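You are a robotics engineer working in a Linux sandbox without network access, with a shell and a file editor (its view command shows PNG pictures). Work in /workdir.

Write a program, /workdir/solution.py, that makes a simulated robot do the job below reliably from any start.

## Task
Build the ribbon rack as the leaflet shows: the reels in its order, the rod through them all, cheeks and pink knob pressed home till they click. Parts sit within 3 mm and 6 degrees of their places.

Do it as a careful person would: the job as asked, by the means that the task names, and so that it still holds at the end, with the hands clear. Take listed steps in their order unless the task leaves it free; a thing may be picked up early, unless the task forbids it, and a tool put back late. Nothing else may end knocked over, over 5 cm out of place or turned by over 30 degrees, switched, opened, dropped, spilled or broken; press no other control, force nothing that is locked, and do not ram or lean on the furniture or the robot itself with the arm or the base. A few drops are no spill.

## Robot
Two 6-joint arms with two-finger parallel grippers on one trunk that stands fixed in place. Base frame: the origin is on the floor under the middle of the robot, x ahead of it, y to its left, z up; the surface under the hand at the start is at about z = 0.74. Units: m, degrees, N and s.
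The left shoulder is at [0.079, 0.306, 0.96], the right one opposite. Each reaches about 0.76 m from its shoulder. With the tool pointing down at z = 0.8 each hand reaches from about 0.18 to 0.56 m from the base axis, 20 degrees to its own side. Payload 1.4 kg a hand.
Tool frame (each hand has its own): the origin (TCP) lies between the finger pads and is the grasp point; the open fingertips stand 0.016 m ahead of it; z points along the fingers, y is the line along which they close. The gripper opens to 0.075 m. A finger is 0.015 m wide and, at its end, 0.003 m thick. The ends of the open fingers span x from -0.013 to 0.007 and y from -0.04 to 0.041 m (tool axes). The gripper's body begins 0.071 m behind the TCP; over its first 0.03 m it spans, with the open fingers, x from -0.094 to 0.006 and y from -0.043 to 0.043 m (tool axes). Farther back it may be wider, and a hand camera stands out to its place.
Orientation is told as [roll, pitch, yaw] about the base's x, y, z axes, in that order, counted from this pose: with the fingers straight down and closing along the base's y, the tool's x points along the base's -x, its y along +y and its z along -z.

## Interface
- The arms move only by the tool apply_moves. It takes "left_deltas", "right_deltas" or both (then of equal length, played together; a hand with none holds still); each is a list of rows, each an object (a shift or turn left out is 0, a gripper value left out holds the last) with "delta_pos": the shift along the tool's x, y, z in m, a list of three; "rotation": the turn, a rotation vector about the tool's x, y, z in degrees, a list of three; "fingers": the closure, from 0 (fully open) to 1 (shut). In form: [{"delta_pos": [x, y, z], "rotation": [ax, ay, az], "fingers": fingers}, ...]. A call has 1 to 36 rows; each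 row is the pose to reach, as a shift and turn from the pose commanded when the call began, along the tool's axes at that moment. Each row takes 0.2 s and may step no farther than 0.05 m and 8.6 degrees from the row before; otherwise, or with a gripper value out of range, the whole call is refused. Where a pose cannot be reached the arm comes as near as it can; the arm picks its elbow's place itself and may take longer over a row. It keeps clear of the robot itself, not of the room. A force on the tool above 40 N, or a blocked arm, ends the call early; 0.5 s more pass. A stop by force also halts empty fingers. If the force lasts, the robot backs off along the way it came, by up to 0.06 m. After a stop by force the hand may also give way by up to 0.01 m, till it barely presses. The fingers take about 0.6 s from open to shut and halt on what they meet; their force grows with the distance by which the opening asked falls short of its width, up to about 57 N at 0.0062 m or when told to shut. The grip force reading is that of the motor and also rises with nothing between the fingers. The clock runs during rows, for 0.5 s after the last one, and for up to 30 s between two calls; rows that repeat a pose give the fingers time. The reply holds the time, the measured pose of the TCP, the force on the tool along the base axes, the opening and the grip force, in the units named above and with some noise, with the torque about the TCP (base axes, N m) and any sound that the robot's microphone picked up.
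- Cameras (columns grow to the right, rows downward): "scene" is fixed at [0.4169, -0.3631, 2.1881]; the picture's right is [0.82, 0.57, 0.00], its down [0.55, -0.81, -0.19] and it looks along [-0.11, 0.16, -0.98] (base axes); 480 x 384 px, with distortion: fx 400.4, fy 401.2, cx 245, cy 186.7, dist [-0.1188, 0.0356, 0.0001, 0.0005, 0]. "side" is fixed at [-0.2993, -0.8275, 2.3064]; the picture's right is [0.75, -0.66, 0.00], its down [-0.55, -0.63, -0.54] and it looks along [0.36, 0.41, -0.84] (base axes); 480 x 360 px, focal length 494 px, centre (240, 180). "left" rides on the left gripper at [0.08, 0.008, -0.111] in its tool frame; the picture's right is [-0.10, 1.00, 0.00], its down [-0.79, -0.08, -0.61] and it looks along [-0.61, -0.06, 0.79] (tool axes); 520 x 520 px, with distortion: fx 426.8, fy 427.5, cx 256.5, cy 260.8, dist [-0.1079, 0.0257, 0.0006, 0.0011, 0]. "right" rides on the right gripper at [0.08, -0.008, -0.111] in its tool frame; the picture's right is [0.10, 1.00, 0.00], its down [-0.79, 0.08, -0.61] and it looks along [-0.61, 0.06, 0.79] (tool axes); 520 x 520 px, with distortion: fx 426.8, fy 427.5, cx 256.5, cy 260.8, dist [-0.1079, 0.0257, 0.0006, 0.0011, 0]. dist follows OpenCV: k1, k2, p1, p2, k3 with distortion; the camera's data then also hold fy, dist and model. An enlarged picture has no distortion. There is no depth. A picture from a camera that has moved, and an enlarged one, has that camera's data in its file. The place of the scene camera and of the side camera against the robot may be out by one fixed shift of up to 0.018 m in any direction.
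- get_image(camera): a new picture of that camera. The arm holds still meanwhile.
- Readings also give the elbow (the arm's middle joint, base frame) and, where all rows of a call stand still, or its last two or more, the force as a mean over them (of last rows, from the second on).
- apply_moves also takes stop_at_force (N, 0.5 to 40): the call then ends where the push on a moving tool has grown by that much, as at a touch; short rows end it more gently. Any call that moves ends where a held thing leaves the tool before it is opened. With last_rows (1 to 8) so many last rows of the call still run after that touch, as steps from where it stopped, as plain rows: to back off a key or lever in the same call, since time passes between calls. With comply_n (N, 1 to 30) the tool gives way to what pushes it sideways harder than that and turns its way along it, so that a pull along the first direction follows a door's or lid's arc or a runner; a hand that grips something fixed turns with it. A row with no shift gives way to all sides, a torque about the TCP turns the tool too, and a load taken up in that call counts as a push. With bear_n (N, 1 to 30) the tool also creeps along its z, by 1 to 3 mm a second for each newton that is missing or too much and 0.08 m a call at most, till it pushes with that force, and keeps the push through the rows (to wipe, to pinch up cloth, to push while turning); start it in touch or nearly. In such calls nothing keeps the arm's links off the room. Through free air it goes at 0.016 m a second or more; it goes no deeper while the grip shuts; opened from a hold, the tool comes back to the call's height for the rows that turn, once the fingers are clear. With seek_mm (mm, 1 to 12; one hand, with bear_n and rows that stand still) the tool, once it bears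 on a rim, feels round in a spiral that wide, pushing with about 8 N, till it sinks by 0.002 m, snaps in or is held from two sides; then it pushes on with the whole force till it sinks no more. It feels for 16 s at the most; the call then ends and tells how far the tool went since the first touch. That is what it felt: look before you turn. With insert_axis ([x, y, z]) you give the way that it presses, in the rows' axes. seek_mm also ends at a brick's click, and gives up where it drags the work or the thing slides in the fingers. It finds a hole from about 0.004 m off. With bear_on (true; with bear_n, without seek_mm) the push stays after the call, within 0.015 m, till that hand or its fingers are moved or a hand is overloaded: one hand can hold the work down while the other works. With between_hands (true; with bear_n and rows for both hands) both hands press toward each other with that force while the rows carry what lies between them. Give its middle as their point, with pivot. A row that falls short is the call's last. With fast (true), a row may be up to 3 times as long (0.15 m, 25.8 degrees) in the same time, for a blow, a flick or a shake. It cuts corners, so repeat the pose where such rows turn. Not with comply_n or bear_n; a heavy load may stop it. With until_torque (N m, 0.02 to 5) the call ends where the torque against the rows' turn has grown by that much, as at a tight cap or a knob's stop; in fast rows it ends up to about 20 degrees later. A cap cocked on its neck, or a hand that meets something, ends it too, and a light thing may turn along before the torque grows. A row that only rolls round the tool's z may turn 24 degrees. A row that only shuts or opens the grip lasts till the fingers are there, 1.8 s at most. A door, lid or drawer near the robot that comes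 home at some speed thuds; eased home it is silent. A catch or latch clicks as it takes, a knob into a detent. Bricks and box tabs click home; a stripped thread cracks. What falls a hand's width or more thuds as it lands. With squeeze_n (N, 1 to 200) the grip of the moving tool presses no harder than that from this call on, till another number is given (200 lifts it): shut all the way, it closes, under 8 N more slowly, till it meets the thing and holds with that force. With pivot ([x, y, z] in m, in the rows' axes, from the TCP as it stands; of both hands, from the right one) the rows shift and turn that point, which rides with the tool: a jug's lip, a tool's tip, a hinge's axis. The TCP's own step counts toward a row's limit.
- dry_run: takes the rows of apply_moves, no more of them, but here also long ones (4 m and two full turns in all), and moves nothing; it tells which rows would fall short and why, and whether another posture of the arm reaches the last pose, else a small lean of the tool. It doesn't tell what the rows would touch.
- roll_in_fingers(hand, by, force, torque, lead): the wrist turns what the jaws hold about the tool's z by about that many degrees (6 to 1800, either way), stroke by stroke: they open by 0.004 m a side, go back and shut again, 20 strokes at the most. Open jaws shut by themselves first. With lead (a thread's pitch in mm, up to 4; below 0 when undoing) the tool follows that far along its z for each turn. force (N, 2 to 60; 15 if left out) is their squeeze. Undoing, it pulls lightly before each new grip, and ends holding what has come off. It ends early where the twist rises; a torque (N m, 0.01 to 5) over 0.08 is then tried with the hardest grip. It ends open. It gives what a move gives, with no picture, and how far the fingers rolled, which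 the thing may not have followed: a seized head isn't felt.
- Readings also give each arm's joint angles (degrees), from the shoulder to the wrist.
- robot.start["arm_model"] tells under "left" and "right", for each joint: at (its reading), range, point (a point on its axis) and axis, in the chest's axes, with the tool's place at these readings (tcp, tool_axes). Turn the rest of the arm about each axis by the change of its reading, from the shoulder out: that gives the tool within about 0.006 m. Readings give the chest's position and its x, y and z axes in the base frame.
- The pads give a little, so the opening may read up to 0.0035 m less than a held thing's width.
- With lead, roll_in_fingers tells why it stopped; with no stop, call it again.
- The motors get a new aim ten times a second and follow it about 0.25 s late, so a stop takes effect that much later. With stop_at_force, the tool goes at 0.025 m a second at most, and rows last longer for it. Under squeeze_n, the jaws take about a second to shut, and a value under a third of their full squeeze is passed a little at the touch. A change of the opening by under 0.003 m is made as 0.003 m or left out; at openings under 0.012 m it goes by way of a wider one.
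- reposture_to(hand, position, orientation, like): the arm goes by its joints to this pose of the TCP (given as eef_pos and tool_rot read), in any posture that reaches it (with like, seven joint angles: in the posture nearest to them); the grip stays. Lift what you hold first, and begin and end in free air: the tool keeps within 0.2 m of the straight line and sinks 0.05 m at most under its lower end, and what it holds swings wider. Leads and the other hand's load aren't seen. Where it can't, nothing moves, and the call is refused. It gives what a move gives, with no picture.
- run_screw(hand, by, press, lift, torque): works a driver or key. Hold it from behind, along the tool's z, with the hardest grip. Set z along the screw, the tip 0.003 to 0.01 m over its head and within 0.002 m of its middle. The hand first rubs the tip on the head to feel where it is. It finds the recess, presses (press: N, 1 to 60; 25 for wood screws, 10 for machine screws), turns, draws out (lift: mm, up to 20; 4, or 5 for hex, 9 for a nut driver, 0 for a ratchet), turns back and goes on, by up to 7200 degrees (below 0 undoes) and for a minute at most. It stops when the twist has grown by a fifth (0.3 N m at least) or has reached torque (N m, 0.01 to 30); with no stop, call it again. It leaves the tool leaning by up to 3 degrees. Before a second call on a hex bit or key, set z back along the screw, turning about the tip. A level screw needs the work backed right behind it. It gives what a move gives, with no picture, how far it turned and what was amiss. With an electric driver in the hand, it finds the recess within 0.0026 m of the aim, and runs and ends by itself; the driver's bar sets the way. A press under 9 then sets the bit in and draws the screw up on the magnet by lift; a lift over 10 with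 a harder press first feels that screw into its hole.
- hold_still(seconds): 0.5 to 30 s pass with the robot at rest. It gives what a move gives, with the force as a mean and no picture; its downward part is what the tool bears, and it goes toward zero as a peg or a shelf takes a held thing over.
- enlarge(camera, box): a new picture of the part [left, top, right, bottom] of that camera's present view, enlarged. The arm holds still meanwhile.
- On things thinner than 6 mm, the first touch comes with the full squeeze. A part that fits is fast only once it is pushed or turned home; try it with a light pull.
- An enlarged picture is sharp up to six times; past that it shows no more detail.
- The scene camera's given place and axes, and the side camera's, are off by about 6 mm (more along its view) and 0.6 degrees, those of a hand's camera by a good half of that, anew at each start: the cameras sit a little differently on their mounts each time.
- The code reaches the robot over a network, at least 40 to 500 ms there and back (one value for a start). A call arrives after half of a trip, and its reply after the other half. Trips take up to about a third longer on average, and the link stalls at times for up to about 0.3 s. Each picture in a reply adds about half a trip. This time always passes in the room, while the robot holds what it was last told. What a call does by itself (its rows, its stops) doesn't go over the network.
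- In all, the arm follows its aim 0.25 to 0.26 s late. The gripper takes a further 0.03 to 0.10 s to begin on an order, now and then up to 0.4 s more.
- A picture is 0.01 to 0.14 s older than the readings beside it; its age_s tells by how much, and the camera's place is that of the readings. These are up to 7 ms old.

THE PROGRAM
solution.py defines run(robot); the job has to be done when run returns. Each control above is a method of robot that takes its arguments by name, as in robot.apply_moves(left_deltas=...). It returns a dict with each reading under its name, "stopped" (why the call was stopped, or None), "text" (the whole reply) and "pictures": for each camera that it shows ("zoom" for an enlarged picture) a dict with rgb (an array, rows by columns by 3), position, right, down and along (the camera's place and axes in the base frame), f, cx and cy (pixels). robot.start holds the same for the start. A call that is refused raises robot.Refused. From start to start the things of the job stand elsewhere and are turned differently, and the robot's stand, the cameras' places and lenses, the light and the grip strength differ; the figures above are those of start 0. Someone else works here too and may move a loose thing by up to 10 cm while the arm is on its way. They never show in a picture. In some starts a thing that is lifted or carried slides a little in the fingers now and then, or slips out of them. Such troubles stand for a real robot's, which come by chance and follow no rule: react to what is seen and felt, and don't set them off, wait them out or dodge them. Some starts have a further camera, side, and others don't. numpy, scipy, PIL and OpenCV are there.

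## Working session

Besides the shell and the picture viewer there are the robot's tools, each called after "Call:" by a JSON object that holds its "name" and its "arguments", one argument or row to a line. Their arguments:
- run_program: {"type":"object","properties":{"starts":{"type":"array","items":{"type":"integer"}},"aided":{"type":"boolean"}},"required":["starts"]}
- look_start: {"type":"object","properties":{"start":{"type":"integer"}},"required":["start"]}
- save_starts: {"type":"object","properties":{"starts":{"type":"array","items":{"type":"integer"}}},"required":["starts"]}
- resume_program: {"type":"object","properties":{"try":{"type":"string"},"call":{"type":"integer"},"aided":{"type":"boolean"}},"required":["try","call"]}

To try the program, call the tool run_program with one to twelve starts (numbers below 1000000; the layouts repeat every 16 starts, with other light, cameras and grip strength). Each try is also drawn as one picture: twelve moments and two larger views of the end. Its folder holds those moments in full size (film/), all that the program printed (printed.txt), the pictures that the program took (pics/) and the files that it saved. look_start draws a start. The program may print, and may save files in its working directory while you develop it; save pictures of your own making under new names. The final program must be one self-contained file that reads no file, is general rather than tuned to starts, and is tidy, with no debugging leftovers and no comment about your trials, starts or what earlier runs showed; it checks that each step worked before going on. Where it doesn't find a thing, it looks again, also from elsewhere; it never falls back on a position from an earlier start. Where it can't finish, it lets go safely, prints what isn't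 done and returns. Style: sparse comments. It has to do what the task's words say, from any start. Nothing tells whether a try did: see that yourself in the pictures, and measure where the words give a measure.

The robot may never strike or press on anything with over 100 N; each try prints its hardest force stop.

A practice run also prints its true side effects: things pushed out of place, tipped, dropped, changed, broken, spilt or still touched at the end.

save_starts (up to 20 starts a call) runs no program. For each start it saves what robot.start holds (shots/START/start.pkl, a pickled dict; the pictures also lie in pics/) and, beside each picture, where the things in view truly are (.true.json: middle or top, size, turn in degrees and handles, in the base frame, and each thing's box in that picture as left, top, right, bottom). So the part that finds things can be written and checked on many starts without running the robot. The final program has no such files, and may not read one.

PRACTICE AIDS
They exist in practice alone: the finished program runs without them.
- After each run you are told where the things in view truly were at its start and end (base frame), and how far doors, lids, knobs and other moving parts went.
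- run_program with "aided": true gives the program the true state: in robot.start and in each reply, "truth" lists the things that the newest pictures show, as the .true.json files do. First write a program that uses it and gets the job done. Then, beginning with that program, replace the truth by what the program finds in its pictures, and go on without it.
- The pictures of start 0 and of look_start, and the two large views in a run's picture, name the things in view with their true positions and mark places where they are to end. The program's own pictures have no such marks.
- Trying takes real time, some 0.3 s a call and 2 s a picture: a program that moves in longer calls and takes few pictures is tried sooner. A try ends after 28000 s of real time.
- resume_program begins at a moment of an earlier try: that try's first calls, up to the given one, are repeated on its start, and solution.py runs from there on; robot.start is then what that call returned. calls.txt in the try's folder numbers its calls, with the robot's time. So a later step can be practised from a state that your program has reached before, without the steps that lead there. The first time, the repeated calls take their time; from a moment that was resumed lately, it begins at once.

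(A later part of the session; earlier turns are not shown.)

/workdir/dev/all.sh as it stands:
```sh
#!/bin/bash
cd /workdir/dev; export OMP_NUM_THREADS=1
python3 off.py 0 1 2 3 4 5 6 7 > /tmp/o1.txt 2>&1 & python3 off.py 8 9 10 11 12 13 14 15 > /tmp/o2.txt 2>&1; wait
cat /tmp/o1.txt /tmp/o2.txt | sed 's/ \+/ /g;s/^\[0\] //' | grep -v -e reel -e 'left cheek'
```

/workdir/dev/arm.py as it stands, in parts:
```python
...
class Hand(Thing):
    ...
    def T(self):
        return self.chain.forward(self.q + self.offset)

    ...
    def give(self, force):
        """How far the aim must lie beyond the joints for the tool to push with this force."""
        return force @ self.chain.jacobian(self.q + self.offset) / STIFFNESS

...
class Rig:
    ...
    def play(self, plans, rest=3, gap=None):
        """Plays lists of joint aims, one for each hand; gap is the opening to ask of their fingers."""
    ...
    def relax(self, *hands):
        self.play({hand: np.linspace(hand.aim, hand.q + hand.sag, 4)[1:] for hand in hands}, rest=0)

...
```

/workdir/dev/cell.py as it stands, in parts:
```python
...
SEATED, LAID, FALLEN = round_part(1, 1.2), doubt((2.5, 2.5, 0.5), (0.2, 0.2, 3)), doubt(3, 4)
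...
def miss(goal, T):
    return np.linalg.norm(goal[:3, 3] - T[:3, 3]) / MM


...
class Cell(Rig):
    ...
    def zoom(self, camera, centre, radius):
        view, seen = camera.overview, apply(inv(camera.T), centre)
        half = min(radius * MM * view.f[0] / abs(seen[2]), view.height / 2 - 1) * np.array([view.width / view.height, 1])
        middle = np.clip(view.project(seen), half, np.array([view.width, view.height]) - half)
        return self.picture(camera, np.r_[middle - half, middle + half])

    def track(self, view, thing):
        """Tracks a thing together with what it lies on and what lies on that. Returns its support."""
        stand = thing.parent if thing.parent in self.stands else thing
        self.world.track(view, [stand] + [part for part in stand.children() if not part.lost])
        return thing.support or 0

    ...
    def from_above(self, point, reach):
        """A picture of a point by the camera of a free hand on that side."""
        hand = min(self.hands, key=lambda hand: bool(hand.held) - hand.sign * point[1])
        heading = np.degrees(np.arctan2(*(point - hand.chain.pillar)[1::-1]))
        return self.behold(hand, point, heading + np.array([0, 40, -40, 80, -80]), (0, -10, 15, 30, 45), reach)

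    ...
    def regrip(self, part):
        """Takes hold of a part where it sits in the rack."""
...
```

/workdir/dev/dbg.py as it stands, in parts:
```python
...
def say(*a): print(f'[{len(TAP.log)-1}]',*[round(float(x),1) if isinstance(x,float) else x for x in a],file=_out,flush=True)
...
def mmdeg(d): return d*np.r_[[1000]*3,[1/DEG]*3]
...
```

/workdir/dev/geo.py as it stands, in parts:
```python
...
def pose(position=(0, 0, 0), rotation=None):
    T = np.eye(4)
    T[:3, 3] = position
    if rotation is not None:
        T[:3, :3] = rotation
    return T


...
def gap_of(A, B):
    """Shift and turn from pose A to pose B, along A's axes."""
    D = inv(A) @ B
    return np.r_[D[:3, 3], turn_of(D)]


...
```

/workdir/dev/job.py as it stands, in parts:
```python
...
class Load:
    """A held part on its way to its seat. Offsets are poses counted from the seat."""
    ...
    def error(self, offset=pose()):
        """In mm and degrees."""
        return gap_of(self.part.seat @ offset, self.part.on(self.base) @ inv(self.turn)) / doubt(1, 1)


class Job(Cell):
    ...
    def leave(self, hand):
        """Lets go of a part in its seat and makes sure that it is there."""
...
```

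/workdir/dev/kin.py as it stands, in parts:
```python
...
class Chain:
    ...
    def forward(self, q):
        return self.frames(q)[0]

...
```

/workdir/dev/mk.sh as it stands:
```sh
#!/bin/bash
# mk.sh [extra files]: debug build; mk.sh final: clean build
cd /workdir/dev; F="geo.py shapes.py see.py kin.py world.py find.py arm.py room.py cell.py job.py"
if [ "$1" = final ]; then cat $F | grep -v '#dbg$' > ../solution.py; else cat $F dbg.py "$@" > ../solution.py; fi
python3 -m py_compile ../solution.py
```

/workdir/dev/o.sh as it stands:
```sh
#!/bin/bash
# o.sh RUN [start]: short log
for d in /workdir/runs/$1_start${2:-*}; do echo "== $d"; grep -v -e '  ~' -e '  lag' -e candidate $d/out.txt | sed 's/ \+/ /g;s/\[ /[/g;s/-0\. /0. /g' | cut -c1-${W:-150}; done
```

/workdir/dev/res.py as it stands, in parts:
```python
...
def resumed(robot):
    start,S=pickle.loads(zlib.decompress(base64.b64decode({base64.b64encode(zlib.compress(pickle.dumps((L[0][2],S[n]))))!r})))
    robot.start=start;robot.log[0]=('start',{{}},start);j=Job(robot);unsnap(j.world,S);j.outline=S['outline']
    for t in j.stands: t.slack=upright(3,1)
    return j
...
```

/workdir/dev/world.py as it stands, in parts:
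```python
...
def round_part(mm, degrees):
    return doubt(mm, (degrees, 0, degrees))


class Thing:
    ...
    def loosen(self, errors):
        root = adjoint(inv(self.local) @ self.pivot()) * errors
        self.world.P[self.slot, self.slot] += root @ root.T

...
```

Call:
{"name": "run_program", "arguments": {
  "starts": [0,1,4,7]
}}

```text
start 0: the program ran to its end; ended at 653 s after 287 calls; force stops 0; side effects: none; picture: runs/025_start0/film.png
truly, at the start (base frame, m): ribbon rack base middle [0.454, -0.146, 0.759], turned -90.0 degrees; red ribbon reel middle [0.467, -0.541, 0.775], turned -3.0 degrees; yellow ribbon reel middle [0.349, -0.5, 0.775], turned -3.0 degrees; green ribbon reel middle [0.474, -0.391, 0.775], turned -2.0 degrees; blue ribbon reel middle [0.353, -0.42, 0.775], turned -2.0 degrees; purple ribbon reel middle [0.471, -0.466, 0.775], turned -3.0 degrees; rack rod middle [0.328, 0.223, 0.774], turned -12.0 degrees; rack cheek middle [0.485, 0.237, 0.782], turned -102.0 degrees; rack cheek middle [0.464, 0.139, 0.782], turned -102.0 degrees; end knob middle [0.392, 0.144, 0.764], turned -12.0 degrees; ribbon rack reel parts board middle [0.411, -0.463, 0.754], turned -93.0 degrees; ribbon rack frame parts board middle [0.416, 0.201, 0.756], turned -102.0 degrees; leaflet middle [0.696, -0.125, 0.873], turned -88.0 degrees
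truly, at the end (base frame, m): ribbon rack base middle [0.426, -0.101, 0.759], turned -74.0 degrees; red ribbon reel middle [0.407, -0.036, 0.787], turned 28.0 degrees; yellow ribbon reel middle [0.417, -0.069, 0.787], turned 23.0 degrees; green ribbon reel middle [0.426, -0.102, 0.787], turned 50.0 degrees; blue ribbon reel middle [0.436, -0.134, 0.787], turned 74.0 degrees; purple ribbon reel middle [0.446, -0.167, 0.787], turned 20.0 degrees; rack rod middle [0.425, -0.099, 0.79], turned 16.0 degrees; rack cheek middle [0.401, -0.016, 0.78], turned -74.0 degrees; rack cheek middle [0.451, -0.187, 0.78], turned -73.0 degrees; end knob middle [0.456, -0.203, 0.79], turned 16.0 degrees; ribbon rack reel parts board middle [0.412, -0.463, 0.754], turned -93.0 degrees; ribbon rack frame parts board middle [0.416, 0.201, 0.756], turned -102.0 degrees
The rack is built.

start 1: the program ran to its end; ended at 1077 s after 428 calls; force stops 0; side effects: none; picture: runs/025_start1/film.png
truly, at the start (base frame, m): ribbon rack base middle [0.439, 0.073, 0.759], turned -110.0 degrees; red ribbon reel middle [0.49, -0.326, 0.775], turned -1.0 degrees; yellow ribbon reel middle [0.371, -0.289, 0.775], turned -1.0 degrees; green ribbon reel middle [0.493, -0.176, 0.775], turned 0.0 degrees; blue ribbon reel middle [0.372, -0.209, 0.775], turned -1.0 degrees; purple ribbon reel middle [0.491, -0.251, 0.775], turned -1.0 degrees; rack rod middle [0.319, 0.402, 0.774], turned -10.0 degrees; rack cheek middle [0.476, 0.42, 0.782], turned -100.0 degrees; rack cheek middle [0.458, 0.322, 0.782], turned -100.0 degrees; end knob middle [0.386, 0.325, 0.764], turned -10.0 degrees; ribbon rack frame parts board middle [0.408, 0.382, 0.756], turned -100.0 degrees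; ribbon rack reel parts board middle [0.431, -0.25, 0.754], turned -91.0 degrees
truly, at the end (base frame, m): ribbon rack base middle [0.367, 0.02, 0.759], turned -71.0 degrees; red ribbon reel middle [0.346, 0.084, 0.787], turned 19.0 degrees; yellow ribbon reel middle [0.356, 0.052, 0.787], turned 19.0 degrees; green ribbon reel middle [0.367, 0.02, 0.787], turned 19.0 degrees; blue ribbon reel middle [0.378, -0.012, 0.787], turned 19.0 degrees; purple ribbon reel middle [0.389, -0.045, 0.787], turned 19.0 degrees; rack rod middle [0.366, 0.023, 0.79], turned 19.0 degrees; rack cheek middle [0.339, 0.104, 0.78], turned -72.0 degrees; rack cheek middle [0.396, -0.064, 0.78], turned -71.0 degrees; end knob middle [0.401, -0.081, 0.79], turned 19.0 degrees; ribbon rack frame parts board middle [0.408, 0.382, 0.756], turned -100.0 degrees; ribbon rack reel parts board middle [0.433, -0.25, 0.754], turned -91.0 degrees; doll quilt middle [0.641, -0.482, 0.759], its own corners [[0.617, -0.525, 0.741], [0.552, -0.471, 0.741], [0.772, -0.483, 0.741], [0.724, -0.597, 0.741]], 26% lying open
Setback: the left cheek does not enter its slot
The rack is built.

start 4: the program ran to its end; ended at 778 s after 312 calls; force stops 0; side effects: none; picture: runs/025_start4/film.png
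truly, at the start (base frame, m): ribbon rack base middle [0.385, 0.003, 0.759], turned -94.0 degrees; red ribbon reel middle [0.413, -0.391, 0.775], turned 2.0 degrees; yellow ribbon reel middle [0.292, -0.359, 0.775], turned 2.0 degrees; green ribbon reel middle [0.409, -0.241, 0.775], turned 2.0 degrees; blue ribbon reel middle [0.29, -0.279, 0.775], turned 2.0 degrees; purple ribbon reel middle [0.411, -0.316, 0.775], turned 2.0 degrees; rack rod middle [0.297, 0.331, 0.774], turned 17.0 degrees; rack cheek middle [0.427, 0.42, 0.782], turned -73.0 degrees; rack cheek middle [0.457, 0.324, 0.782], turned -73.0 degrees; end knob middle [0.391, 0.293, 0.764], turned 17.0 degrees; ribbon rack reel parts board middle [0.351, -0.317, 0.754], turned -88.0 degrees; ribbon rack frame parts board middle [0.385, 0.354, 0.756], turned -73.0 degrees
truly, at the end (base frame, m): ribbon rack base middle [0.384, -0.005, 0.759], turned -93.0 degrees; red ribbon reel middle [0.388, 0.063, 0.787], turned -4.0 degrees; yellow ribbon reel middle [0.386, 0.029, 0.787], turned -3.0 degrees; green ribbon reel middle [0.384, -0.005, 0.787], turned -3.0 degrees; blue ribbon reel middle [0.382, -0.039, 0.787], turned -3.0 degrees; purple ribbon reel middle [0.38, -0.073, 0.787], turned -4.0 degrees; rack rod middle [0.384, -0.002, 0.79], turned -3.0 degrees; rack cheek middle [0.389, 0.084, 0.78], turned -94.0 degrees; rack cheek middle [0.379, -0.094, 0.78], turned -93.0 degrees; end knob middle [0.378, -0.111, 0.79], turned 177.0 degrees; ribbon rack frame parts board middle [0.385, 0.354, 0.756], turned -73.0 degrees; ribbon rack reel parts board middle [0.351, -0.317, 0.754], turned -88.0 degrees; doll quilt middle [0.591, -0.532, 0.759], its own corners [[0.567, -0.574, 0.741],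 [0.502, -0.521, 0.741], [0.723, -0.532, 0.741], [0.675, -0.647, 0.741]], 26% lying open
Setback: the base is not where it was
Setback: a pose was out of reach
The rack is built.

start 7: the program ran to its end; ended at 623 s after 262 calls; force stops 0; side effects: none; picture: runs/025_start7/film.png
truly, at the start (base frame, m): ribbon rack base middle [0.518, -0.138, 0.759], turned -84.0 degrees; red ribbon reel middle [0.512, -0.533, 0.775], turned 1.0 degrees; yellow ribbon reel middle [0.392, -0.499, 0.775], turned 1.0 degrees; green ribbon reel middle [0.511, -0.383, 0.775], turned 1.0 degrees; blue ribbon reel middle [0.391, -0.419, 0.775], turned 1.0 degrees; purple ribbon reel middle [0.511, -0.458, 0.775], turned 1.0 degrees; rack rod middle [0.364, 0.163, 0.774], turned 5.0 degrees; rack cheek middle [0.51, 0.223, 0.782], turned -85.0 degrees; rack cheek middle [0.519, 0.123, 0.782], turned -85.0 degrees; end knob middle [0.449, 0.107, 0.764], turned 5.0 degrees; ribbon rack frame parts board middle [0.455, 0.168, 0.756], turned -85.0 degrees; ribbon rack reel parts board middle [0.451, -0.458, 0.754], turned -89.0 degrees
truly, at the end (base frame, m): ribbon rack base middle [0.516, -0.139, 0.759], turned -84.0 degrees; red ribbon reel middle [0.509, -0.072, 0.787], turned 6.0 degrees; yellow ribbon reel middle [0.512, -0.106, 0.787], turned -174.0 degrees; green ribbon reel middle [0.516, -0.14, 0.787], turned 6.0 degrees; blue ribbon reel middle [0.519, -0.173, 0.787], turned 6.0 degrees; purple ribbon reel middle [0.522, -0.208, 0.787], turned -172.0 degrees; rack rod middle [0.515, -0.137, 0.79], turned 6.0 degrees; rack cheek middle [0.507, -0.051, 0.78], turned -85.0 degrees; rack cheek middle [0.524, -0.228, 0.78], turned -84.0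 degrees; end knob middle [0.526, -0.247, 0.79], turned 5.0 degrees; ribbon rack reel parts board middle [0.453, -0.459, 0.754], turned -89.0 degrees
The rack is built.
```

View /workdir/runs/025_start0/film.png

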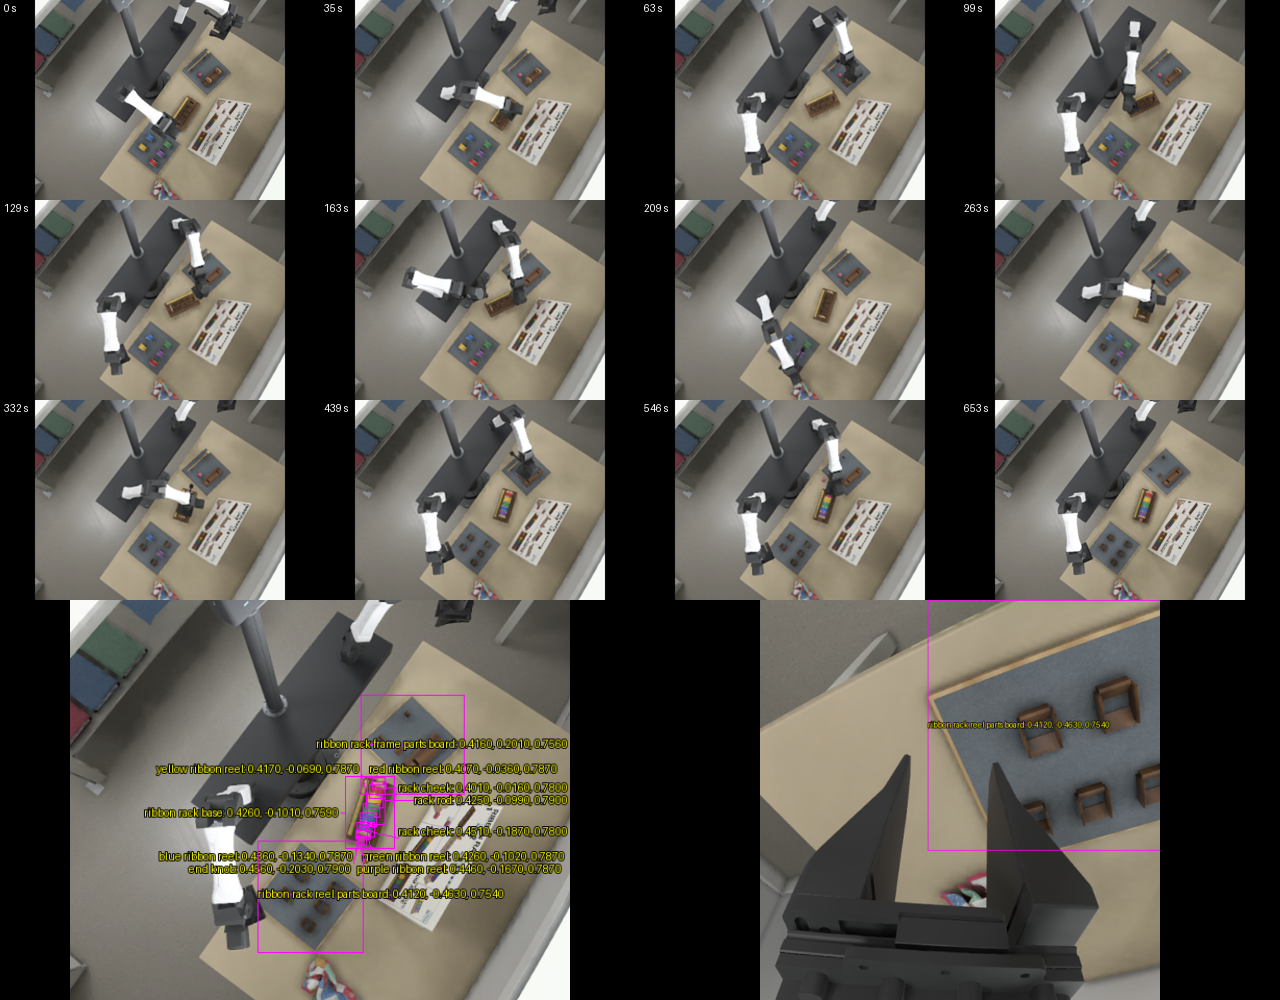

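```bash
cd /workdir/dev; mkdir -p old/v025; cp *.py old/v025/; W=120 ./o.sh 025 0 | grep -v -e reach -e grasped -e route; W=120 ./o.sh 025 1 | grep -v -e reach -e grasped | head -75
```

```text
== /workdir/runs/025_start0
[9] station 242 12.4 23.4 -> 0.7 inf 18.9 [444.3 -132.6] 0 [394.3 -82.6] -30
[9] handle right 4.0 yaw -0 lean 15 slope 0
[20] drawn [1.7 -5.3 -0.1 0. 0. 0.5]
[36] hover [-3.2 1. -3.1 0.2 0.4 -0.4]
[41] fed [0.4 0.3 2.4 -0.2 0.7 0.7]
[42] press 8 [-0.4 2.8 1.7 3.4 -1.4 0. ]
[43] press 11 [-0.4 4.2 2.2 5. -1.8 0.1]
[44] press 14 [-0.5 5.3 2.8 6.3 -2. 0.1]
[45] ! ['heard: snap']
[45] press 17 [-0.5 6.9 2.2 8.5 -2.3 0. ]
[65] hover [0. -1.5 0.5 0.3 -0.6 0. ]
[70] fed [0.8 0.3 1.1 -0.4 0.3 -0.4]
[71] press 8 [0.3 2.4 1.1 1.9 0.4 0. ]
[72] press 11 [0.3 3.5 1.9 2.5 0.2 -0.1]
[73] press 14 [0.3 4.6 2.5 3.2 0.2 -0.1]
[74] ! ['heard: snap']
[74] press 17 [0.1 6. 1.7 5.1 -0.1 0. ]
[78] station 237 inf 0.0 -> 19.0 0.0 0.0 [407. -98.5] -29 [432. -98.5] 18
[78] handle right 3.0 yaw -29 lean 15 slope -0
[87] ! ['heard: pop']
[88] ! ['heard: snap']
[90] drawn [0.6 -1.2 0.1 0. 0. -1.8]
[102] hover [-0.2 -1.2 0.7 0.3 0.4 0.1]
[103] led [-1.1 -0.6 -2.6 -0.5 -0.1 0.3]
[104] fed [0.2 0.2 0.3 -0.9 -0.2 0.1]
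[108] left [0.1 -0.4 -0.2 -0.7 0. -0.2]
[120] hover [0. 0.6 1.3 0.2 0.2 -0.2]
[121] led [-0.7 3.4 14.4 1.2 -0.1 0.6]
[122] fed [1.7 2.3 16.5 2.2 -0.2 0.2]
[127] hover [1.3 -1.4 0.7 -0.7 0.3 -0.3]
[128] led [-1.1 1.1 -2.1 0.1 -0.1 0.3]
[129] fed [0.6 0. -0.3 0.8 -0.1 -0.1]
[133] left [0. -0.8 -0.7 -1. 0. -0.2]
[145] hover [0.7 -1.9 2.4 -0.1 0.1 -0.1]
[146] led [-1.5 0.8 -2.4 -0.2 0. 0.3]
[147] fed [0.5 0.2 0. 0.4 0.1 -0.3]
[151] left [0.2 -0.6 -0.5 -0.8 0. -0.1]
[163] hover [0.2 -2.6 1.2 0. 0. -0.3]
[164] led [-0.5 1.1 -1.5 -0.3 0.2 0.1]
[165] fed [1.4 0.6 0.5 1.2 0.4 -0.3]
[169] left [0.2 -0.7 -0.5 -1. 0. -0.1]
[181] hover [0.2 1.6 0.3 -0.1 0.3 0.1]
[182] led [0.5 -0.4 30.8 0.1 0. -0.1]
[183] led [-0.4 1.8 -0.6 -0.2 -0.1 0.3]
[184] fed [1.6 -0.2 1.3 -0.2 0. -0.1]
[188] left [0.2 -0.7 0.3 -0.7 0. -0.1]
[190] inspect 9.7 9.2 9.0 8.5 9.4 8.0 9.8
[198] lay knob 9.4 [318.5 51.9 749.1] [0.7 10. 0. ] yaw -4 lean 15 slope -0
[206] laid knob [4. -1.8 -0.1 0. 0. -0.3]
[218] aim [0.6 -0.7 0.5] [-0.1 -0.7 0. -0.1 -0.2 0.2]
[220] fed 180 [-1.2 177.8 -0.3 -0.2 0.3 0.2] base [-0.2 3.9 -0.1]
[222] fed 145 [-1.2 150.3 -1. 0. 0.4 0.2] base [-0.5 -2.1 0.1]
[224] fed 110 [-0.1 119. 1.4 0.5 -0.2 0. ] base [0.4 -3.8 0.3]
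[226] fed 75 [-3.4 102.9 -5.9 1.3 0.9 1.7] base [-0.3 -3.8 -0.3]
[230] fed 75 [-2. 85.5 0.4 0.2 0.1 1.1] base [0.3 -1.6 0.1]
[234] fed 75 [1.3 80. 0.9 0.2 0.1 -0.4] base [-0.1 -0.4 -0.1]
[236] fed 42 [0.5 50.5 0.6 1. 0.2 0. ] base [0. 0. -0.1]
[238] fed 0 [-0.6 21.2 0. 0.8 0.8 0.6] base [0.1 -0.3 0.1]
[240] fed 0 [-0.5 13.6 0. 0.7 0.2 0.5] base [0.1 -0.4 0. ]
[242] fed 0 [-0.4 7.1 0. 0.2 0.6 0.4] base [0.1 -0.1 0. ]
[248] ends -6.8 10.26329
[263] rod [0.4 5.7 -0.1 0.1 0.5 0. ]
[266] aim [1.2 -6.9 2.8] [1.1 -6.9 2.8 0.1 -0.3 -0.5]
[269] aim [-0.5 -4.3 -0.5] [-0.5 -4.3 -0.5 0.1 -0.2 -0.2]
[271] fed [-0.1 0.1 -0.3 0.8 0.1 -0.5] [1.9 4.1 -0.1 0. 0.3 0.1]
[272] press 8 [2.1 0.5 -2.6 -10.8 -3.7 0.5] [3.3 -1.5 1. 0.7 -8.9 1. ]
[273] press 11 [2.6 0.2 -3.3 -14. -5.5 0.4] [4. -1.4 1. 1.6 -11.7 0.8]
[274] press 14 [3.1 -0.1 -3.9 -17.2 -7. 0.4] [4.9 -1.4 1.1 2.1 -14.4 0.7]
[275] press 17 [3. -0.7 -3.4 -18. -7.7 0. ] [5.5 -0.4 0.8 3. -17.4 0.5]
[276] ! ['heard: snap, pop']
[276] press 20 [2.9 -0.8 -3.4 -17.9 -7.7 0.2] [6.1 -0.6 0.8 3.5 -20.1 0.4]
[279] ! ['heard: snap']
[286] inspect 10.0 9.3 9.0 7.5 9.2 10.0 9.2 3.0 9.9
== /workdir/runs/025_start1
[9] station 194 0.0 inf -> 0.0 inf 24.5 [434.1 59.5] -20 [434.1 59.5] -20
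[9] route right cheek 0.0 0.0 left yaw -11 lean 15 slope 0 9.8 True
[25] hover [1.3 -1. 0.2 0.2 0.3 0.5]
[30] fed [0.7 0.6 1.4 -0.7 0.8 0.5]
[31] press 8 [-0.4 2.2 1.3 0.7 -0.2 -0.2]
[32] press 11 [-0.4 3.2 1.8 1.2 -0.1 -0.2]
[33] press 14 [-0.4 4.1 2.3 1.6 0. -0.2]
[34] ! ['heard: snap']
[34] press 17 [-0.3 5.6 1.3 3.4 0.4 -0.1]
[38] route left cheek 0.0 0.0 left yaw -10 lean 16 slope 1 9.8 True
[55] hover [0.1 0.1 -0.4 0.5 0.6 0.1]
[60] fed [4.5 3.7 12.3 0.7 -0.8 0.4]
[64] hover [-1.9 -1. -1.3 -0.2 0.6 0. ]
[69] fed [3.6 5.1 12.1 0.9 -0.7 0.6]
[73] hover [-2.4 -1.6 -1.1 0.2 0.7 -0.2]
[78] fed [4.4 3.5 12.3 0.8 -0.7 0.1]
[82] hover [-1.1 -1.6 -1.1 -0.2 0.4 -0.1]
[87] fed [3.7 4. 12.3 0.7 -0.7 0.2]
[91] hover [-1.9 -1.7 -1.4 -0.3 0.5 -0.4]
[96] fed [3.9 4.3 12.3 0.8 -0.5 0.3]
[100] hover [-1.5 -2. -1.1 0.2 0.4 -0.4]
[105] fed [4.9 2.6 12.4 0.5 -1.1 0.1]
[109] hover [-0.9 -2.9 -1.1 -0.3 0.3 -0.4]
[114] fed [4.4 3.7 12.2 0.5 -0.8 0.2]
[115] SETBACK the left cheek does not enter its slot
[125] lay left cheek 2.8 [374.8 448.7 787.3] [-1.5 9.9 0. ] yaw 8 lean 16 slope -0
[133] laid left cheek [-0.4 -0.1 0. 0. 0. -0.4]
[133] route left cheek 0.0 0.0 left yaw 8 lean 15 slope -0 9.8 True
[149] hover [1.5 -2.1 0.9 0.3 -0.2 -0.4]
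[154] fed [5.7 2.7 12.4 0.6 -1.2 0.2]
[158] hover [-2.2 -2.5 -2.6 -0.2 0.4 -0.4]
[163] fed [5.2 3.3 12.7 0.7 -0.8 0. ]
[167] hover [-3.2 -2.1 -3.1 0. 0.3 -0.3]
[172] fed [5. 2.7 12.5 0.6 -0.9 0. ]
[176] hover [-1.3 -2.8 -2.3 -0.2 0.5 -0.3]
[181] fed [4.5 3. 12.4 0.7 -0.7 0.2]
[185] hover [-1.8 -2.7 -1.9 0.1 0.4 -0.3]
[190] fed [0.3 0.2 1.2 -0.1 0. -0.2]
[191] press 8 [0.4 1.9 1.6 0.7 0.2 0.1]
[192] press 11 [0.5 3. 1.9 1.3 0.3 0.1]
[193] press 14 [0.4 3.8 2.5 1.7 0.3 0. ]
[194] ! ['heard: snap']
[194] press 17 [0.3 5.1 1.7 3.7 -0.1 0. ]
[198] station 194 inf 0.0 -> 24.8 0.0 0.0 [431.3 70.3] -21 [356.3 20.3] 18
[198] handle left 1.1 yaw -21 lean 10 slope 0
[210] drawn [1.6 4.5 0. 0. 0. 0. ]
[210] route red reel 0.5 0.5 right yaw 89 lean 10 slope 0 51 True
[223] hover [0.1 1.8 1.7 -0.1 -0.4 0.2]
[224] led [0.5 -3. -3.9 0. 0.3 -0.1]
[225] fed [0.2 1.4 -0.3 0.4 0.1 0. ]
[229] left [0.2 0.9 0.4 0.3 0. 0.1]
[229] route yellow reel 0.0 0.0 right yaw 88 lean 16 slope 0 51 True
[241] hover [0.8 2.3 1.4 -0.4 -0.4 0.3]
[242] led [-2.4 0.5 -1.8 -0.3 0. 0.2]
[243] fed [0.6 1.5 0.3 -0.1 -0.2 -0.2]
[247] left [0.2 0.8 0.2 0.4 0. 0. ]
[247] route green reel 0.0 0.0 right yaw 89 lean 16 slope 0 51 True
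[259] hover [1.5 1.5 2. -0.3 -0.3 -0.1]
[260] led [-2.8 0.2 -1.8 -0.3 0.3 0.2]
[261] fed [0.1 -0.5 0.3 -0.3 0.1 -0.2]
[265] left [0.1 0.2 0.1 0.4 0. 0. ]
[265] route blue reel 0.0 0.0 right yaw 89 lean 16 slope -0 51 True
[277] hover [1.5 0.7 1.7 -1.2 -0.2 0. ]
[278] led [-2.2 -0.2 -2.9 -0.2 0.2 0.2]
[279] fed [0.3 -0.8 0.1 0.4 0.2 -0.3]
[283] left [0.2 -0.2 0.1 0.6 0. 0. ]
[283] route purple reel 0.0 0.0 right yaw 89 lean 16 slope -0 51 True
[295] hover [-0.4 3.1 1.7 -0.4 0.1 0.3]
[296] led [0.3 -1. 30.4 -0.1 0.2 -0.4]
[297] led [-2.3 -1. -2.6 0. 0.3 -0.1]
[298] fed [0.2 -1.1 0.3 0.2 0.1 -0.4]
[302] left [0.2 0.2 -0.3 0.9 0. -0.1]
[305] inspect 5.3 8.5 9.9 7.8 7.7 9.8 10.0
[305] route rod inf 14.1 left yaw 79 lean -0 slope 0 24 False
```

```bash
cd /workdir/dev; W=120 ./o.sh 025 1 | grep -v -e reach -e grasped | tail -n +76; W=130 ./o.sh 025 4 | grep -v -e ' reach \[' -e grasped -e ' led' -e 'left \[' -e 'press [81]1\? '; W=120 ./o.sh 025 7 | grep -v -e ' reach \[' -e grasped -e ' led' -e 'left \[' -e 'press [81]1\? ' -e route
```

```text
[312] lay rod 9.9 [498.4 186.8 748.8] [2. 9.8 0.3] yaw 78 lean 2 slope 0
[320] laid rod [2.3 -4.1 0.2 0. 0. -0.4]
[320] route rod 4.5 4.5 left yaw -102 lean 28 slope -0 24 True
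[333] aim [0.8 1.1 -0.6] [-0.3 1.1 -0.3 0.1 0.1 0.3]
[335] fed 180 [-2.1 180.4 0.7 -0.8 -0.1 0.9] base [-0.5 -2.2 -0.6]
[337] fed 145 [0.9 147. -0.3 -0.9 -0.1 -0.1] base [-0.6 -1. 0. ]
[339] fed 110 [0. 112.7 -0.9 -0.1 0. 0.2] base [0.6 2.6 0.3]
[341] fed 75 [-0.1 93.3 -3.3 1.6 0. 0.2] base [1.1 -3.6 0.5]
[345] fed 75 [-2.5 92.6 -4.9 1.1 0.4 1.3] base [-0.2 -0.5 -0.2]
[349] fed 75 [-3.6 93.5 -2.8 2.8 -0.3 1.9] base [0.7 -1.7 -0.2]
[353] fed 75 [0.9 91.5 -2.4 1. 0.1 -0.5] base [0. -0.4 0.2]
[357] fed 75 [-0.3 78. 1.2 0.7 -0.1 0.3] base [0.1 -0.3 -0.3]
[359] fed 42 [0.2 45.9 1. 0.8 0.4 0. ] base [0.4 -1.9 0.4]
[361] fed 0 [-0.3 21.3 0.3 4.4 -0.2 0.2] base [-0.4 0.8 0. ]
[363] fed 0 [0. 8.3 0.1 0.9 -0.7 0.2] base [0.5 0.4 -0.1]
[365] fed 0 [0. 4.5 0.4 0.6 -0.1 0.3] base [0.1 0.3 0. ]
[368] route knob inf 14.0 left yaw -11 lean 15 slope 0 24 False
[375] lay knob 9.9 [537.9 -39.6 748.8] [7. 7.2 0. ] yaw -44 lean 35 slope 0
[383] laid knob [-2.5 -5.1 1. -0.2 0. -0.4]
[383] route knob 4.4 4.4 right yaw 45 lean 35 slope -0 24 True
[386] ends -7.6 10.108675
[401] rod [0.2 2.5 0.3 0.1 0.1 0.1]
[404] aim [1.9 -2. 3.2] [1.7 -2. 3.3 -0.3 -0.4 -0.5]
[407] aim [2.2 -1.8 3. ] [2.1 -1.8 3. -0.3 -0.4 -0.4]
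[410] aim [1. -0.8 0.4] [0.9 -0.8 0.5 -0.4 0. -0.4]
[412] fed [-0.1 -1.1 -0.5 0.4 0.2 -0.7] [-0.5 3.6 0.6 0.6 0.1 0.2]
[413] press 8 [1.8 0.4 -2.7 -9.6 -5.2 0.8] [3.2 -1.8 0.1 -1.6 -9. 0.5]
[414] press 11 [2.1 0.1 -3.3 -12.3 -7.1 0.7] [3.9 -1.8 -0.1 -1.7 -11.6 0.4]
[415] press 14 [2.6 -0.2 -3.9 -15.2 -8.8 0.8] [4.6 -1.7 -0.2 -1.9 -14.3 0.1]
[416] ! ['heard: snap']
[416] press 17 [2.6 -0.6 -4.2 -17.1 -10.2 0.6] [5.2 -1.4 -0.3 -2.5 -17. 0.4]
[427] inspect 9.0 5.5 9.6 9.4 7.1 10.0 10.0 0 10.0
== /workdir/runs/025_start4
[9] station 281 0.4 17.3 -> 0.4 17.3 15.7 [378.1 -4.5] -4 [378.1 -4.5] -4
[9] route right cheek 0.4 0.4 left yaw 17 lean 25 slope 0 9.8 True
[25] hover [2.7 0. -2.9 0.2 0.5 0.1]
[30] fed [0.1 0.4 1.9 -0.4 0.1 0.4]
[33] press 14 [-0.2 4.9 2.4 3.5 -2. 0.1]
[34] ! ['heard: snap']
[34] press 17 [-0.3 5.6 3.3 3.8 -2.3 0.1]
[38] route left cheek 0.0 0.0 left yaw 17 lean 16 slope 0 9.8 True
[55] hover [-0.8 0.2 -2.6 0. -2.9 0. ]
[60] fed [0.1 -0.3 1.5 0.7 -0.1 -0.3]
[63] press 14 [-0.1 3.7 2.3 0.3 -0.2 0.2]
[64] ! ['heard: snap']
[64] press 17 [-0.1 4.7 2.1 1.1 -0.1 0.1]
[68] station 274 16.0 0.0 -> 16.0 0.0 0.0 [400.3 1.2] -4 [400.3 1.2] -4
[68] route red reel 1.2 1.2 right yaw 91 lean 10 slope -0 51 True
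[81] hover [0.6 1.3 1. -0.2 0.1 -0.2]
[83] fed [0.1 0.6 0.4 0.5 0.4 0.1]
[87] route yellow reel 0.5 0.5 right yaw 91 lean 16 slope 0 51 True
[99] hover [1.5 -0.7 0.5 0. 0.3 -0.5]
[101] fed [0.4 0.7 0.1 0.2 0.4 0. ]
[105] route green reel 0.0 0.0 right yaw 91 lean 16 slope 0 51 True
[117] hover [3.2 -0.2 1.6 0. -0.1 -0.1]
[119] fed [0.1 0.3 0. 0.2 0.3 0. ]
[123] route blue reel 0.0 0.0 right yaw 92 lean 16 slope -0 51 True
[135] hover [0.5 -0.2 2. -0.5 0.4 -0.3]
[137] fed [0.1 0.3 0. 0.5 0.3 -0.2]
[141] route purple reel 0.0 0.0 right yaw 92 lean 16 slope -0 51 True
[153] hover [3.5 -1.7 2.1 0.1 -0.4 -0.3]
[156] fed [0.3 -0.8 0.4 0.6 0.5 -0.1]
[163] inspect 8.5 9.7 10.0 8.6 8.4 10.0 9.4
[163] route knob 38.8 13.3 left yaw 17 lean 20 slope 0 24 False
[170] lay knob 8.8 [282.7 187.4 751.5] [0.7 10. 0. ] yaw -4 lean 0 slope -0
[178] laid knob [6.4 1.4 2.1 0.2 0. -0.4]
[178] route rod 3.1 3.1 left yaw -73 lean 25 slope -10 24 True
[190] aim [3.5 -0.5 0.4] [2.9 -0.5 1.6 0.3 -0.2 0.1]
[193] aim [1.4 0.1 -0.2] [0.3 0.1 0.4 0.1 0.1 0.3]
[195] SETBACK the base is not where it was
[211] aim [0.9 0.1 -5. ] [1. 0.1 0.6 1.5 -0.6 0. ]
[214] aim [1.1 0.3 -2.3] [-0.6 0.3 -1.2 0.3 0.2 0.4]
[217] aim [2.2 -1. -0.5] [0.8 -1. 0. 0.1 0.1 0.4]
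[220] aim [2.3 -3.5 0.2] [-0.4 -3.5 -0.1 -0.1 0.1 0.7]
[222] fed 180 [0.4 180.9 -0.2 -0.6 0.1 -0.3] base [1.1 -1.2 0.4]
[224] fed 145 [-1.2 153.9 -3.8 -1.1 0.9 0.3] base [-1.2 -4.9 0. ]
[226] fed 110 [-0.2 117.7 -2.4 -1. 0.5 0.2] base [0.9 -0.6 0.2]
[228] fed 75 [-1.7 102. -2.9 0.4 0.6 1.1] base [0.5 -6.6 0. ]
[232] fed 75 [-1.8 83.9 0.9 0.4 0.7 0.8] base [0.3 -0.4 0.7]
[234] fed 42 [0.9 47.1 0.6 0.5 0.2 -0.5] base [0.1 0.2 -0.2]
[236] fed 0 [-0.2 14.4 0.5 0.8 0.2 0.2] base [0.3 0.6 -0.2]
[238] fed 0 [-0.6 5.5 0.4 0.2 0.3 0.4] base [0.2 -0.5 -0.1]
[241] route knob inf 11.8 left yaw -4 lean 5 slope 0 24 False
[248] lay knob 8.3 [299.1 79. 750.7] [2.8 9.6 0. ] yaw -16 lean 15 slope 0
[252] ! ["left hand out of reach, approached as far as the arm can: row 5 (row 5: the arm would meet the robot's body; short by 0.
[253] SETBACK a pose was out of reach
[263] lay knob 10.0 [269.3 231.5 750.7] [2.9 9.6 0. ] yaw -17 lean -5 slope 0
[271] laid knob [0.4 0.7 0.2 -0.4 0. 0.6]
[271] route knob 4.4 4.4 right yaw 74 lean 35 slope -0 24 True
[274] ends -7.7 10.137596
[289] rod [0.2 3.7 0.5 0.2 0. 0.3]
[292] aim [4.1 -2.7 1.1] [4. -2.7 1.1 0.3 -0.3 -0.7]
[295] aim [0.4 -1.6 1.6] [0.3 -1.6 1.6 -0.2 0.5 -0.5]
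[297] fed [0.7 0. 0.5 -0.2 0.5 -0.1] [-1. 4.4 0.6 0.5 0.2 0.4]
[300] press 14 [4.6 0.7 -2.4 -9.6 -14.1 1. ] [3.7 0.4 -2.4 -9.8 -11.2 0.5]
[301] ! ['heard: snap, pop']
[301] press 17 [5.2 0.1 -1.8 -12. -16.7 0.8] [4.2 -0.1 -2.1 -12.2 -13.7 0.4]
[304] ! ['heard: snap']
[311] inspect 10.0 10.0 9.8 7.0 9.6 7.6 10.0 10.0 7.6
== /workdir/runs/025_start7
[9] station 174 6.0 18.5 -> 6.0 18.5 16.2 [502.3 -136. ] 6 [502.3 -136. ] 6
[31] hover [-4.2 0.7 0.5 -0.1 1.2 0. ]
[36] fed [-0.2 -0.4 2.4 0.2 1.2 0.4]
[39] press 14 [0.6 4. 3.1 10.2 0.1 0. ]
[40] ! ['heard: snap']
[40] press 17 [0.4 4.7 2.9 13.3 -0.8 -0.1]
[61] hover [2. 2. -0.3 0.6 -1.4 0.2]
[66] fed [0.6 -0.1 1.9 0. 0.3 -0.5]
[69] ! ['heard: snap']
[69] press 14 [-0.5 5. 3. 6.2 -3.3 0.1]
[73] station 166 19.2 0.0 -> 19.2 0.0 0.0 [506.5 -140.4] 6 [506.5 -140.4] 6
[86] hover [1.1 0. 1. -0.1 0. 0.1]
[88] fed [0.6 0.6 -0.2 -0.1 -0.1 0. ]
[105] hover [-1.1 0.8 1.1 -0.6 0.1 0.1]
[107] fed [0.1 0.3 -0.3 -0.2 -0.5 0.1]
[124] hover [0.3 0.9 0.2 -0.3 0.1 0. ]
[126] fed [0.1 0.6 0.2 0. 0.3 0.2]
[142] hover [-1.9 0.5 0.8 -0.2 0.3 0. ]
[144] fed [0. 0. 0. -0.5 0. 0. ]
[160] hover [-1.7 2.9 2.4 -0.2 0. 0.3]
[163] fed [0. -0.1 0.5 -0.3 0.1 0.3]
[169] inspect 9.3 10.0 9.9 9.1 7.4 5.3 9.9
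[177] lay knob 8.9 [321. -18.9 751. ] [1.1 9.9 0. ] yaw -6 lean 15 slope -0
[185] laid knob [-2.1 0.3 0. 0. 0. -0.3]
[197] aim [1.7 -1.4 3.3] [1.2 -1.4 3. -0.1 -0.2 0.1]
[200] aim [0.2 -5.4 -1.6] [-1.7 -5.4 -1.4 0.1 0.6 0.5]
[202] fed 180 [-2. 184.5 -0.1 -0.3 0.3 0.4] base [-0.2 -3.3 -0.2]
[204] fed 145 [0.3 151.7 -2.5 -0.9 0.1 0. ] base [0.1 -4.5 0.1]
[206] fed 110 [-1.5 116.8 -0.6 -0.4 0.9 0.7] base [-0.2 -0.6 0. ]
[208] fed 75 [-0.5 84.4 0.4 0.2 0.7 0.3] base [0.3 0.9 0.4]
[210] fed 42 [-2.1 70.9 -2.1 1. 1.7 1.3] base [0.2 -0.1 0.3]
[214] fed 42 [-3.1 58.4 0.1 1.2 1.1 2.3] base [0.1 -0.9 -0.4]
[218] fed 42 [0.9 49.1 0.5 0.2 0.3 -0.6] base [0. -1.8 0. ]
[220] fed 0 [0.1 10.3 0.3 0.2 0.7 0.1] base [0.1 0.1 0.1]
[222] fed 0 [0.1 4.3 0.5 0.3 0.6 0.1] base [0.3 -0.1 0.1]
[228] ends -6.6 9.943905
[243] rod [0.5 2.3 0.6 0.2 0.2 -0.1]
[246] aim [0.3 -1.7 -0.5] [0.3 -1.7 -0.5 -0.1 0.1 0.2]
[248] fed [-0.3 -1.8 -0.8 0.5 0.1 -0.4] [0.2 3.3 0.4 0.5 0.3 -0.2]
[251] ! ['heard: pop']
[251] press 14 [4.6 0.7 -3.2 -12.3 -9.5 0.6] [5.4 -1.8 0.8 0.1 -14.8 0.7]
[254] ! ['heard: snap']
[261] inspect 10.0 10.0 8.3 9.0 7.9 10.0 9.9 6.7 9.1
```

```bash
cd /workdir/dev; cat res.py e9.py; tail -22 ../runs/025_start7/calls.txt | cut -c1-150; python3 - <<'EOF'
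import pickle
L=pickle.load(open('/workdir/runs/025_start7/log.pkl','rb'))
for n in range(247,258):
    r=L[n][2];print(n,L[n][0],[k for k in L[n][1]],[l for l in r['text'].split('\n') if 'heard' in l],r.get('left_contact_force'),r.get('right_contact_force'),r.get('left_finger_gap'),r.get('right_finger_gap'))
EOF
```

```text
# mkres RUN N: writes /tmp/res_state.py with the start and the state at picture N
import sys,pickle,base64,zlib
run,n=sys.argv[1],int(sys.argv[2]);L=pickle.load(open(f'/workdir/runs/{run}/log.pkl','rb'));S=pickle.load(open(f'/workdir/runs/{run}/states.pkl','rb'))
open('/tmp/res_state.py','w').write(f'''
import base64,zlib
def resumed(robot):
    start,S=pickle.loads(zlib.decompress(base64.b64decode({base64.b64encode(zlib.compress(pickle.dumps((L[0][2],S[n]))))!r})))
    robot.start=start;robot.log[0]=('start',{{}},start);j=Job(robot);unsnap(j.world,S);j.outline=S['outline']
    for t in j.stands: t.slack=upright(3,1)
    return j
''')
def _press(self,part,pushes):
    aims={h:h.aim for h in pushes}
    for force in (5,8,11,14,17,20,24,28):
        if part.fitted: break
        self.play({h:np.linspace(h.aim,aims[h]+h.give(force*d),5)[1:] for h,d in pushes.items()})
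        r=TAP.log[-1][2]
        say('  press',force,*[(h.aim-h.q)/DEG for h in pushes],'lead',*[miss(h.chain.forward(h.aim),h.chain.forward(h.q)) for h in pushes],r['left_contact_force'],r['right_contact_force'],'sep',miss(self.left.T,self.right.T))
Job.press=_press
def _run(robot):
    j=resumed(robot);j.rod.seat=at(0,104.5,AXIS_Z);j.rod.fitted=True;j.rod.slack=SEATED
    T=j.knob.local;j.knob.put(j.table,flat(T[0,3],T[1,3],np.arctan2(-T[0,1],T[1,1]),0.012),LAID)
    for j.setbacks in range(2):
        try:
            if j.setbacks: j.build()
            else: j.fit_knob(j.knob);j.inspect();j.park(*j.hands)
            return
        except Setback as s: say('SETBACK',s)
241 574.4 s apply_moves
242 576.2 s apply_moves
243 576.3 s get_image
244 581.0 s apply_moves
245 583.0 s apply_moves
246 583.1 s get_image
247 588.4 s apply_moves
248 588.5 s get_image
249 591.9 s apply_moves
250 593.7 s apply_moves
251 595.5 s apply_moves
252 596.7 s apply_moves
253 598.0 s apply_moves
254 599.4 s apply_moves
255 601.6 s apply_moves
256 602.8 s apply_moves
257 604.2 s apply_moves
258 606.6 s apply_moves
259 612.4 s apply_moves
260 617.2 s apply_moves
261 617.2 s get_image
262 622.6 s apply_moves
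247 apply_moves ['right_deltas'] [] [-5.6, 5.7, 1.8] [6.5, -2.7, -1.0] 0.0227 0.0224
248 get_image ['camera'] [] None None None None
249 apply_moves ['left_deltas', 'right_deltas'] [] [-4.8, 13.4, 1.2] [3.5, -10.3, -0.6] 0.0227 0.0224
250 apply_moves ['left_deltas', 'right_deltas'] [] [-7.1, 16.3, 2.1] [6.0, -13.8, -1.8] 0.0227 0.0224
251 apply_moves ['left_deltas', 'right_deltas'] ['heard: pop'] [-6.0, 17.8, 0.4] [7.6, -15.0, -1.1] 0.0227 0.0224
252 apply_moves ['left_deltas', 'right_deltas'] [] [0.4, 0.2, -0.2] [-2.4, -1.9, -0.9] 0.0227 0.0224
253 apply_moves ['left_deltas'] [] [0.3, 1.0, -0.3] [-1.6, -1.0, -0.3] 0.0227 0.0224
254 apply_moves ['left_deltas'] ['heard: snap'] [-0.5, -0.4, -0.6] [-1.1, 0.4, -0.7] 0.0388 0.0224
255 apply_moves ['left_deltas'] [] [-0.3, 0.8, -3.8] [-2.1, -0.6, -0.4] 0.0388 0.0224
256 apply_moves ['right_deltas'] [] [-0.3, 0.5, -2.5] [-3.2, -0.5, -0.4] 0.0388 0.0224
257 apply_moves ['right_deltas'] [] [0.3, 0.5, -2.6] [0.9, -0.9, -0.8] 0.0388 0.0385
```

```bash
cd /workdir/dev; python3 res.py 025_start7 261; cat > e12.py <<'EOF'
def _run(robot):
    j=resumed(robot)
    for p in j.parts: p.slack=SEATED
    def measure():
        v=j.from_above(j.base.T[:3,3]+0.05*Z,300)
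        for p in (j.rod,j.knob,*j.cheeks): p.loosen(round_part(1,1))
        j.track(v,j.base)
        for p in (j.knob,j.rod):
            z=j.zoom(v.camera,p.T[:3,3],45);j.track(z,j.base);cv2.imwrite(f'z_{len(TAP.log)-1}.jpg',z.rgb[...,::-1])
        say('M',*[mmdeg(gap_of(p.seat,p.local))[:3] for p in (j.rod,j.knob,*j.cheeks)])
    measure()
    for k in range(2):
        j.regrip(j.knob);j.regrip(j.rod)
        pushes={j.left:-j.base.T[:3,1],j.right:j.base.T[:3,1]}
        j.relax(*j.hands)
        aims={h:h.aim for h in pushes}
        for force in (6,9,12,14,16,18,20,22)+(24,26)*k:
            try: j.play({h:np.linspace(h.aim,aims[h]+h.give(force*d),4)[1:] for h,d in pushes.items()},rest=2)
            except Setback as s: say('stop',s);break
            r=TAP.log[-1][2]
            say('  press',force,'lead',*[miss(h.chain.forward(h.aim),h.chain.forward(h.q)) for h in pushes],r['left_contact_force'],r['right_contact_force'],'rod',Load(j.base,j.left,pose()).error(),'knob',Load(j.base,j.right,pose()).error())
        j.relax(*j.hands);j.leave(j.left);j.leave(j.right);measure()
EOF
./mk.sh /tmp/res_state.py e12.py
```

```text
(no output)
```

Call:
{"name": "resume_program", "arguments": {
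  "try": "025_start7",
  "call": 261
}}

```text
start 7: the program ran to its end; ended at 761 s after 73 calls; force stops 0; side effects: none; picture: runs/026_start7/film.png
truly, at the start (base frame, m): ribbon rack base middle [0.518, -0.138, 0.759], turned -84.0 degrees; red ribbon reel middle [0.512, -0.533, 0.775], turned 1.0 degrees; yellow ribbon reel middle [0.392, -0.499, 0.775], turned 1.0 degrees; green ribbon reel middle [0.511, -0.383, 0.775], turned 1.0 degrees; blue ribbon reel middle [0.391, -0.419, 0.775], turned 1.0 degrees; purple ribbon reel middle [0.511, -0.458, 0.775], turned 1.0 degrees; rack rod middle [0.364, 0.163, 0.774], turned 5.0 degrees; rack cheek middle [0.51, 0.223, 0.782], turned -85.0 degrees; rack cheek middle [0.519, 0.123, 0.782], turned -85.0 degrees; end knob middle [0.449, 0.107, 0.764], turned 5.0 degrees; ribbon rack frame parts board middle [0.455, 0.168, 0.756], turned -85.0 degrees; ribbon rack reel parts board middle [0.451, -0.458, 0.754], turned -89.0 degrees
truly, at the end (base frame, m): ribbon rack base middle [0.517, -0.139, 0.759], turned -84.0 degrees; red ribbon reel middle [0.51, -0.072, 0.787], turned 6.0 degrees; yellow ribbon reel middle [0.513, -0.106, 0.787], turned -174.0 degrees; green ribbon reel middle [0.517, -0.139, 0.787], turned 6.0 degrees; blue ribbon reel middle [0.521, -0.173, 0.787], turned 6.0 degrees; purple ribbon reel middle [0.525, -0.206, 0.787], turned -175.0 degrees; rack rod middle [0.517, -0.136, 0.79], turned 6.0 degrees; rack cheek middle [0.507, -0.051, 0.78], turned -84.0 degrees; rack cheek middle [0.527, -0.228, 0.78], turned -83.0 degrees; end knob middle [0.529, -0.245, 0.79], turned 6.0 degrees; leaflet middle [0.762, -0.165, 0.873], turned -78.0 degrees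; ribbon rack reel parts board middle [0.453, -0.459, 0.754], turned -89.0 degrees; ribbon rack frame parts board middle [0.455, 0.168, 0.756], turned -85.0 degrees
```

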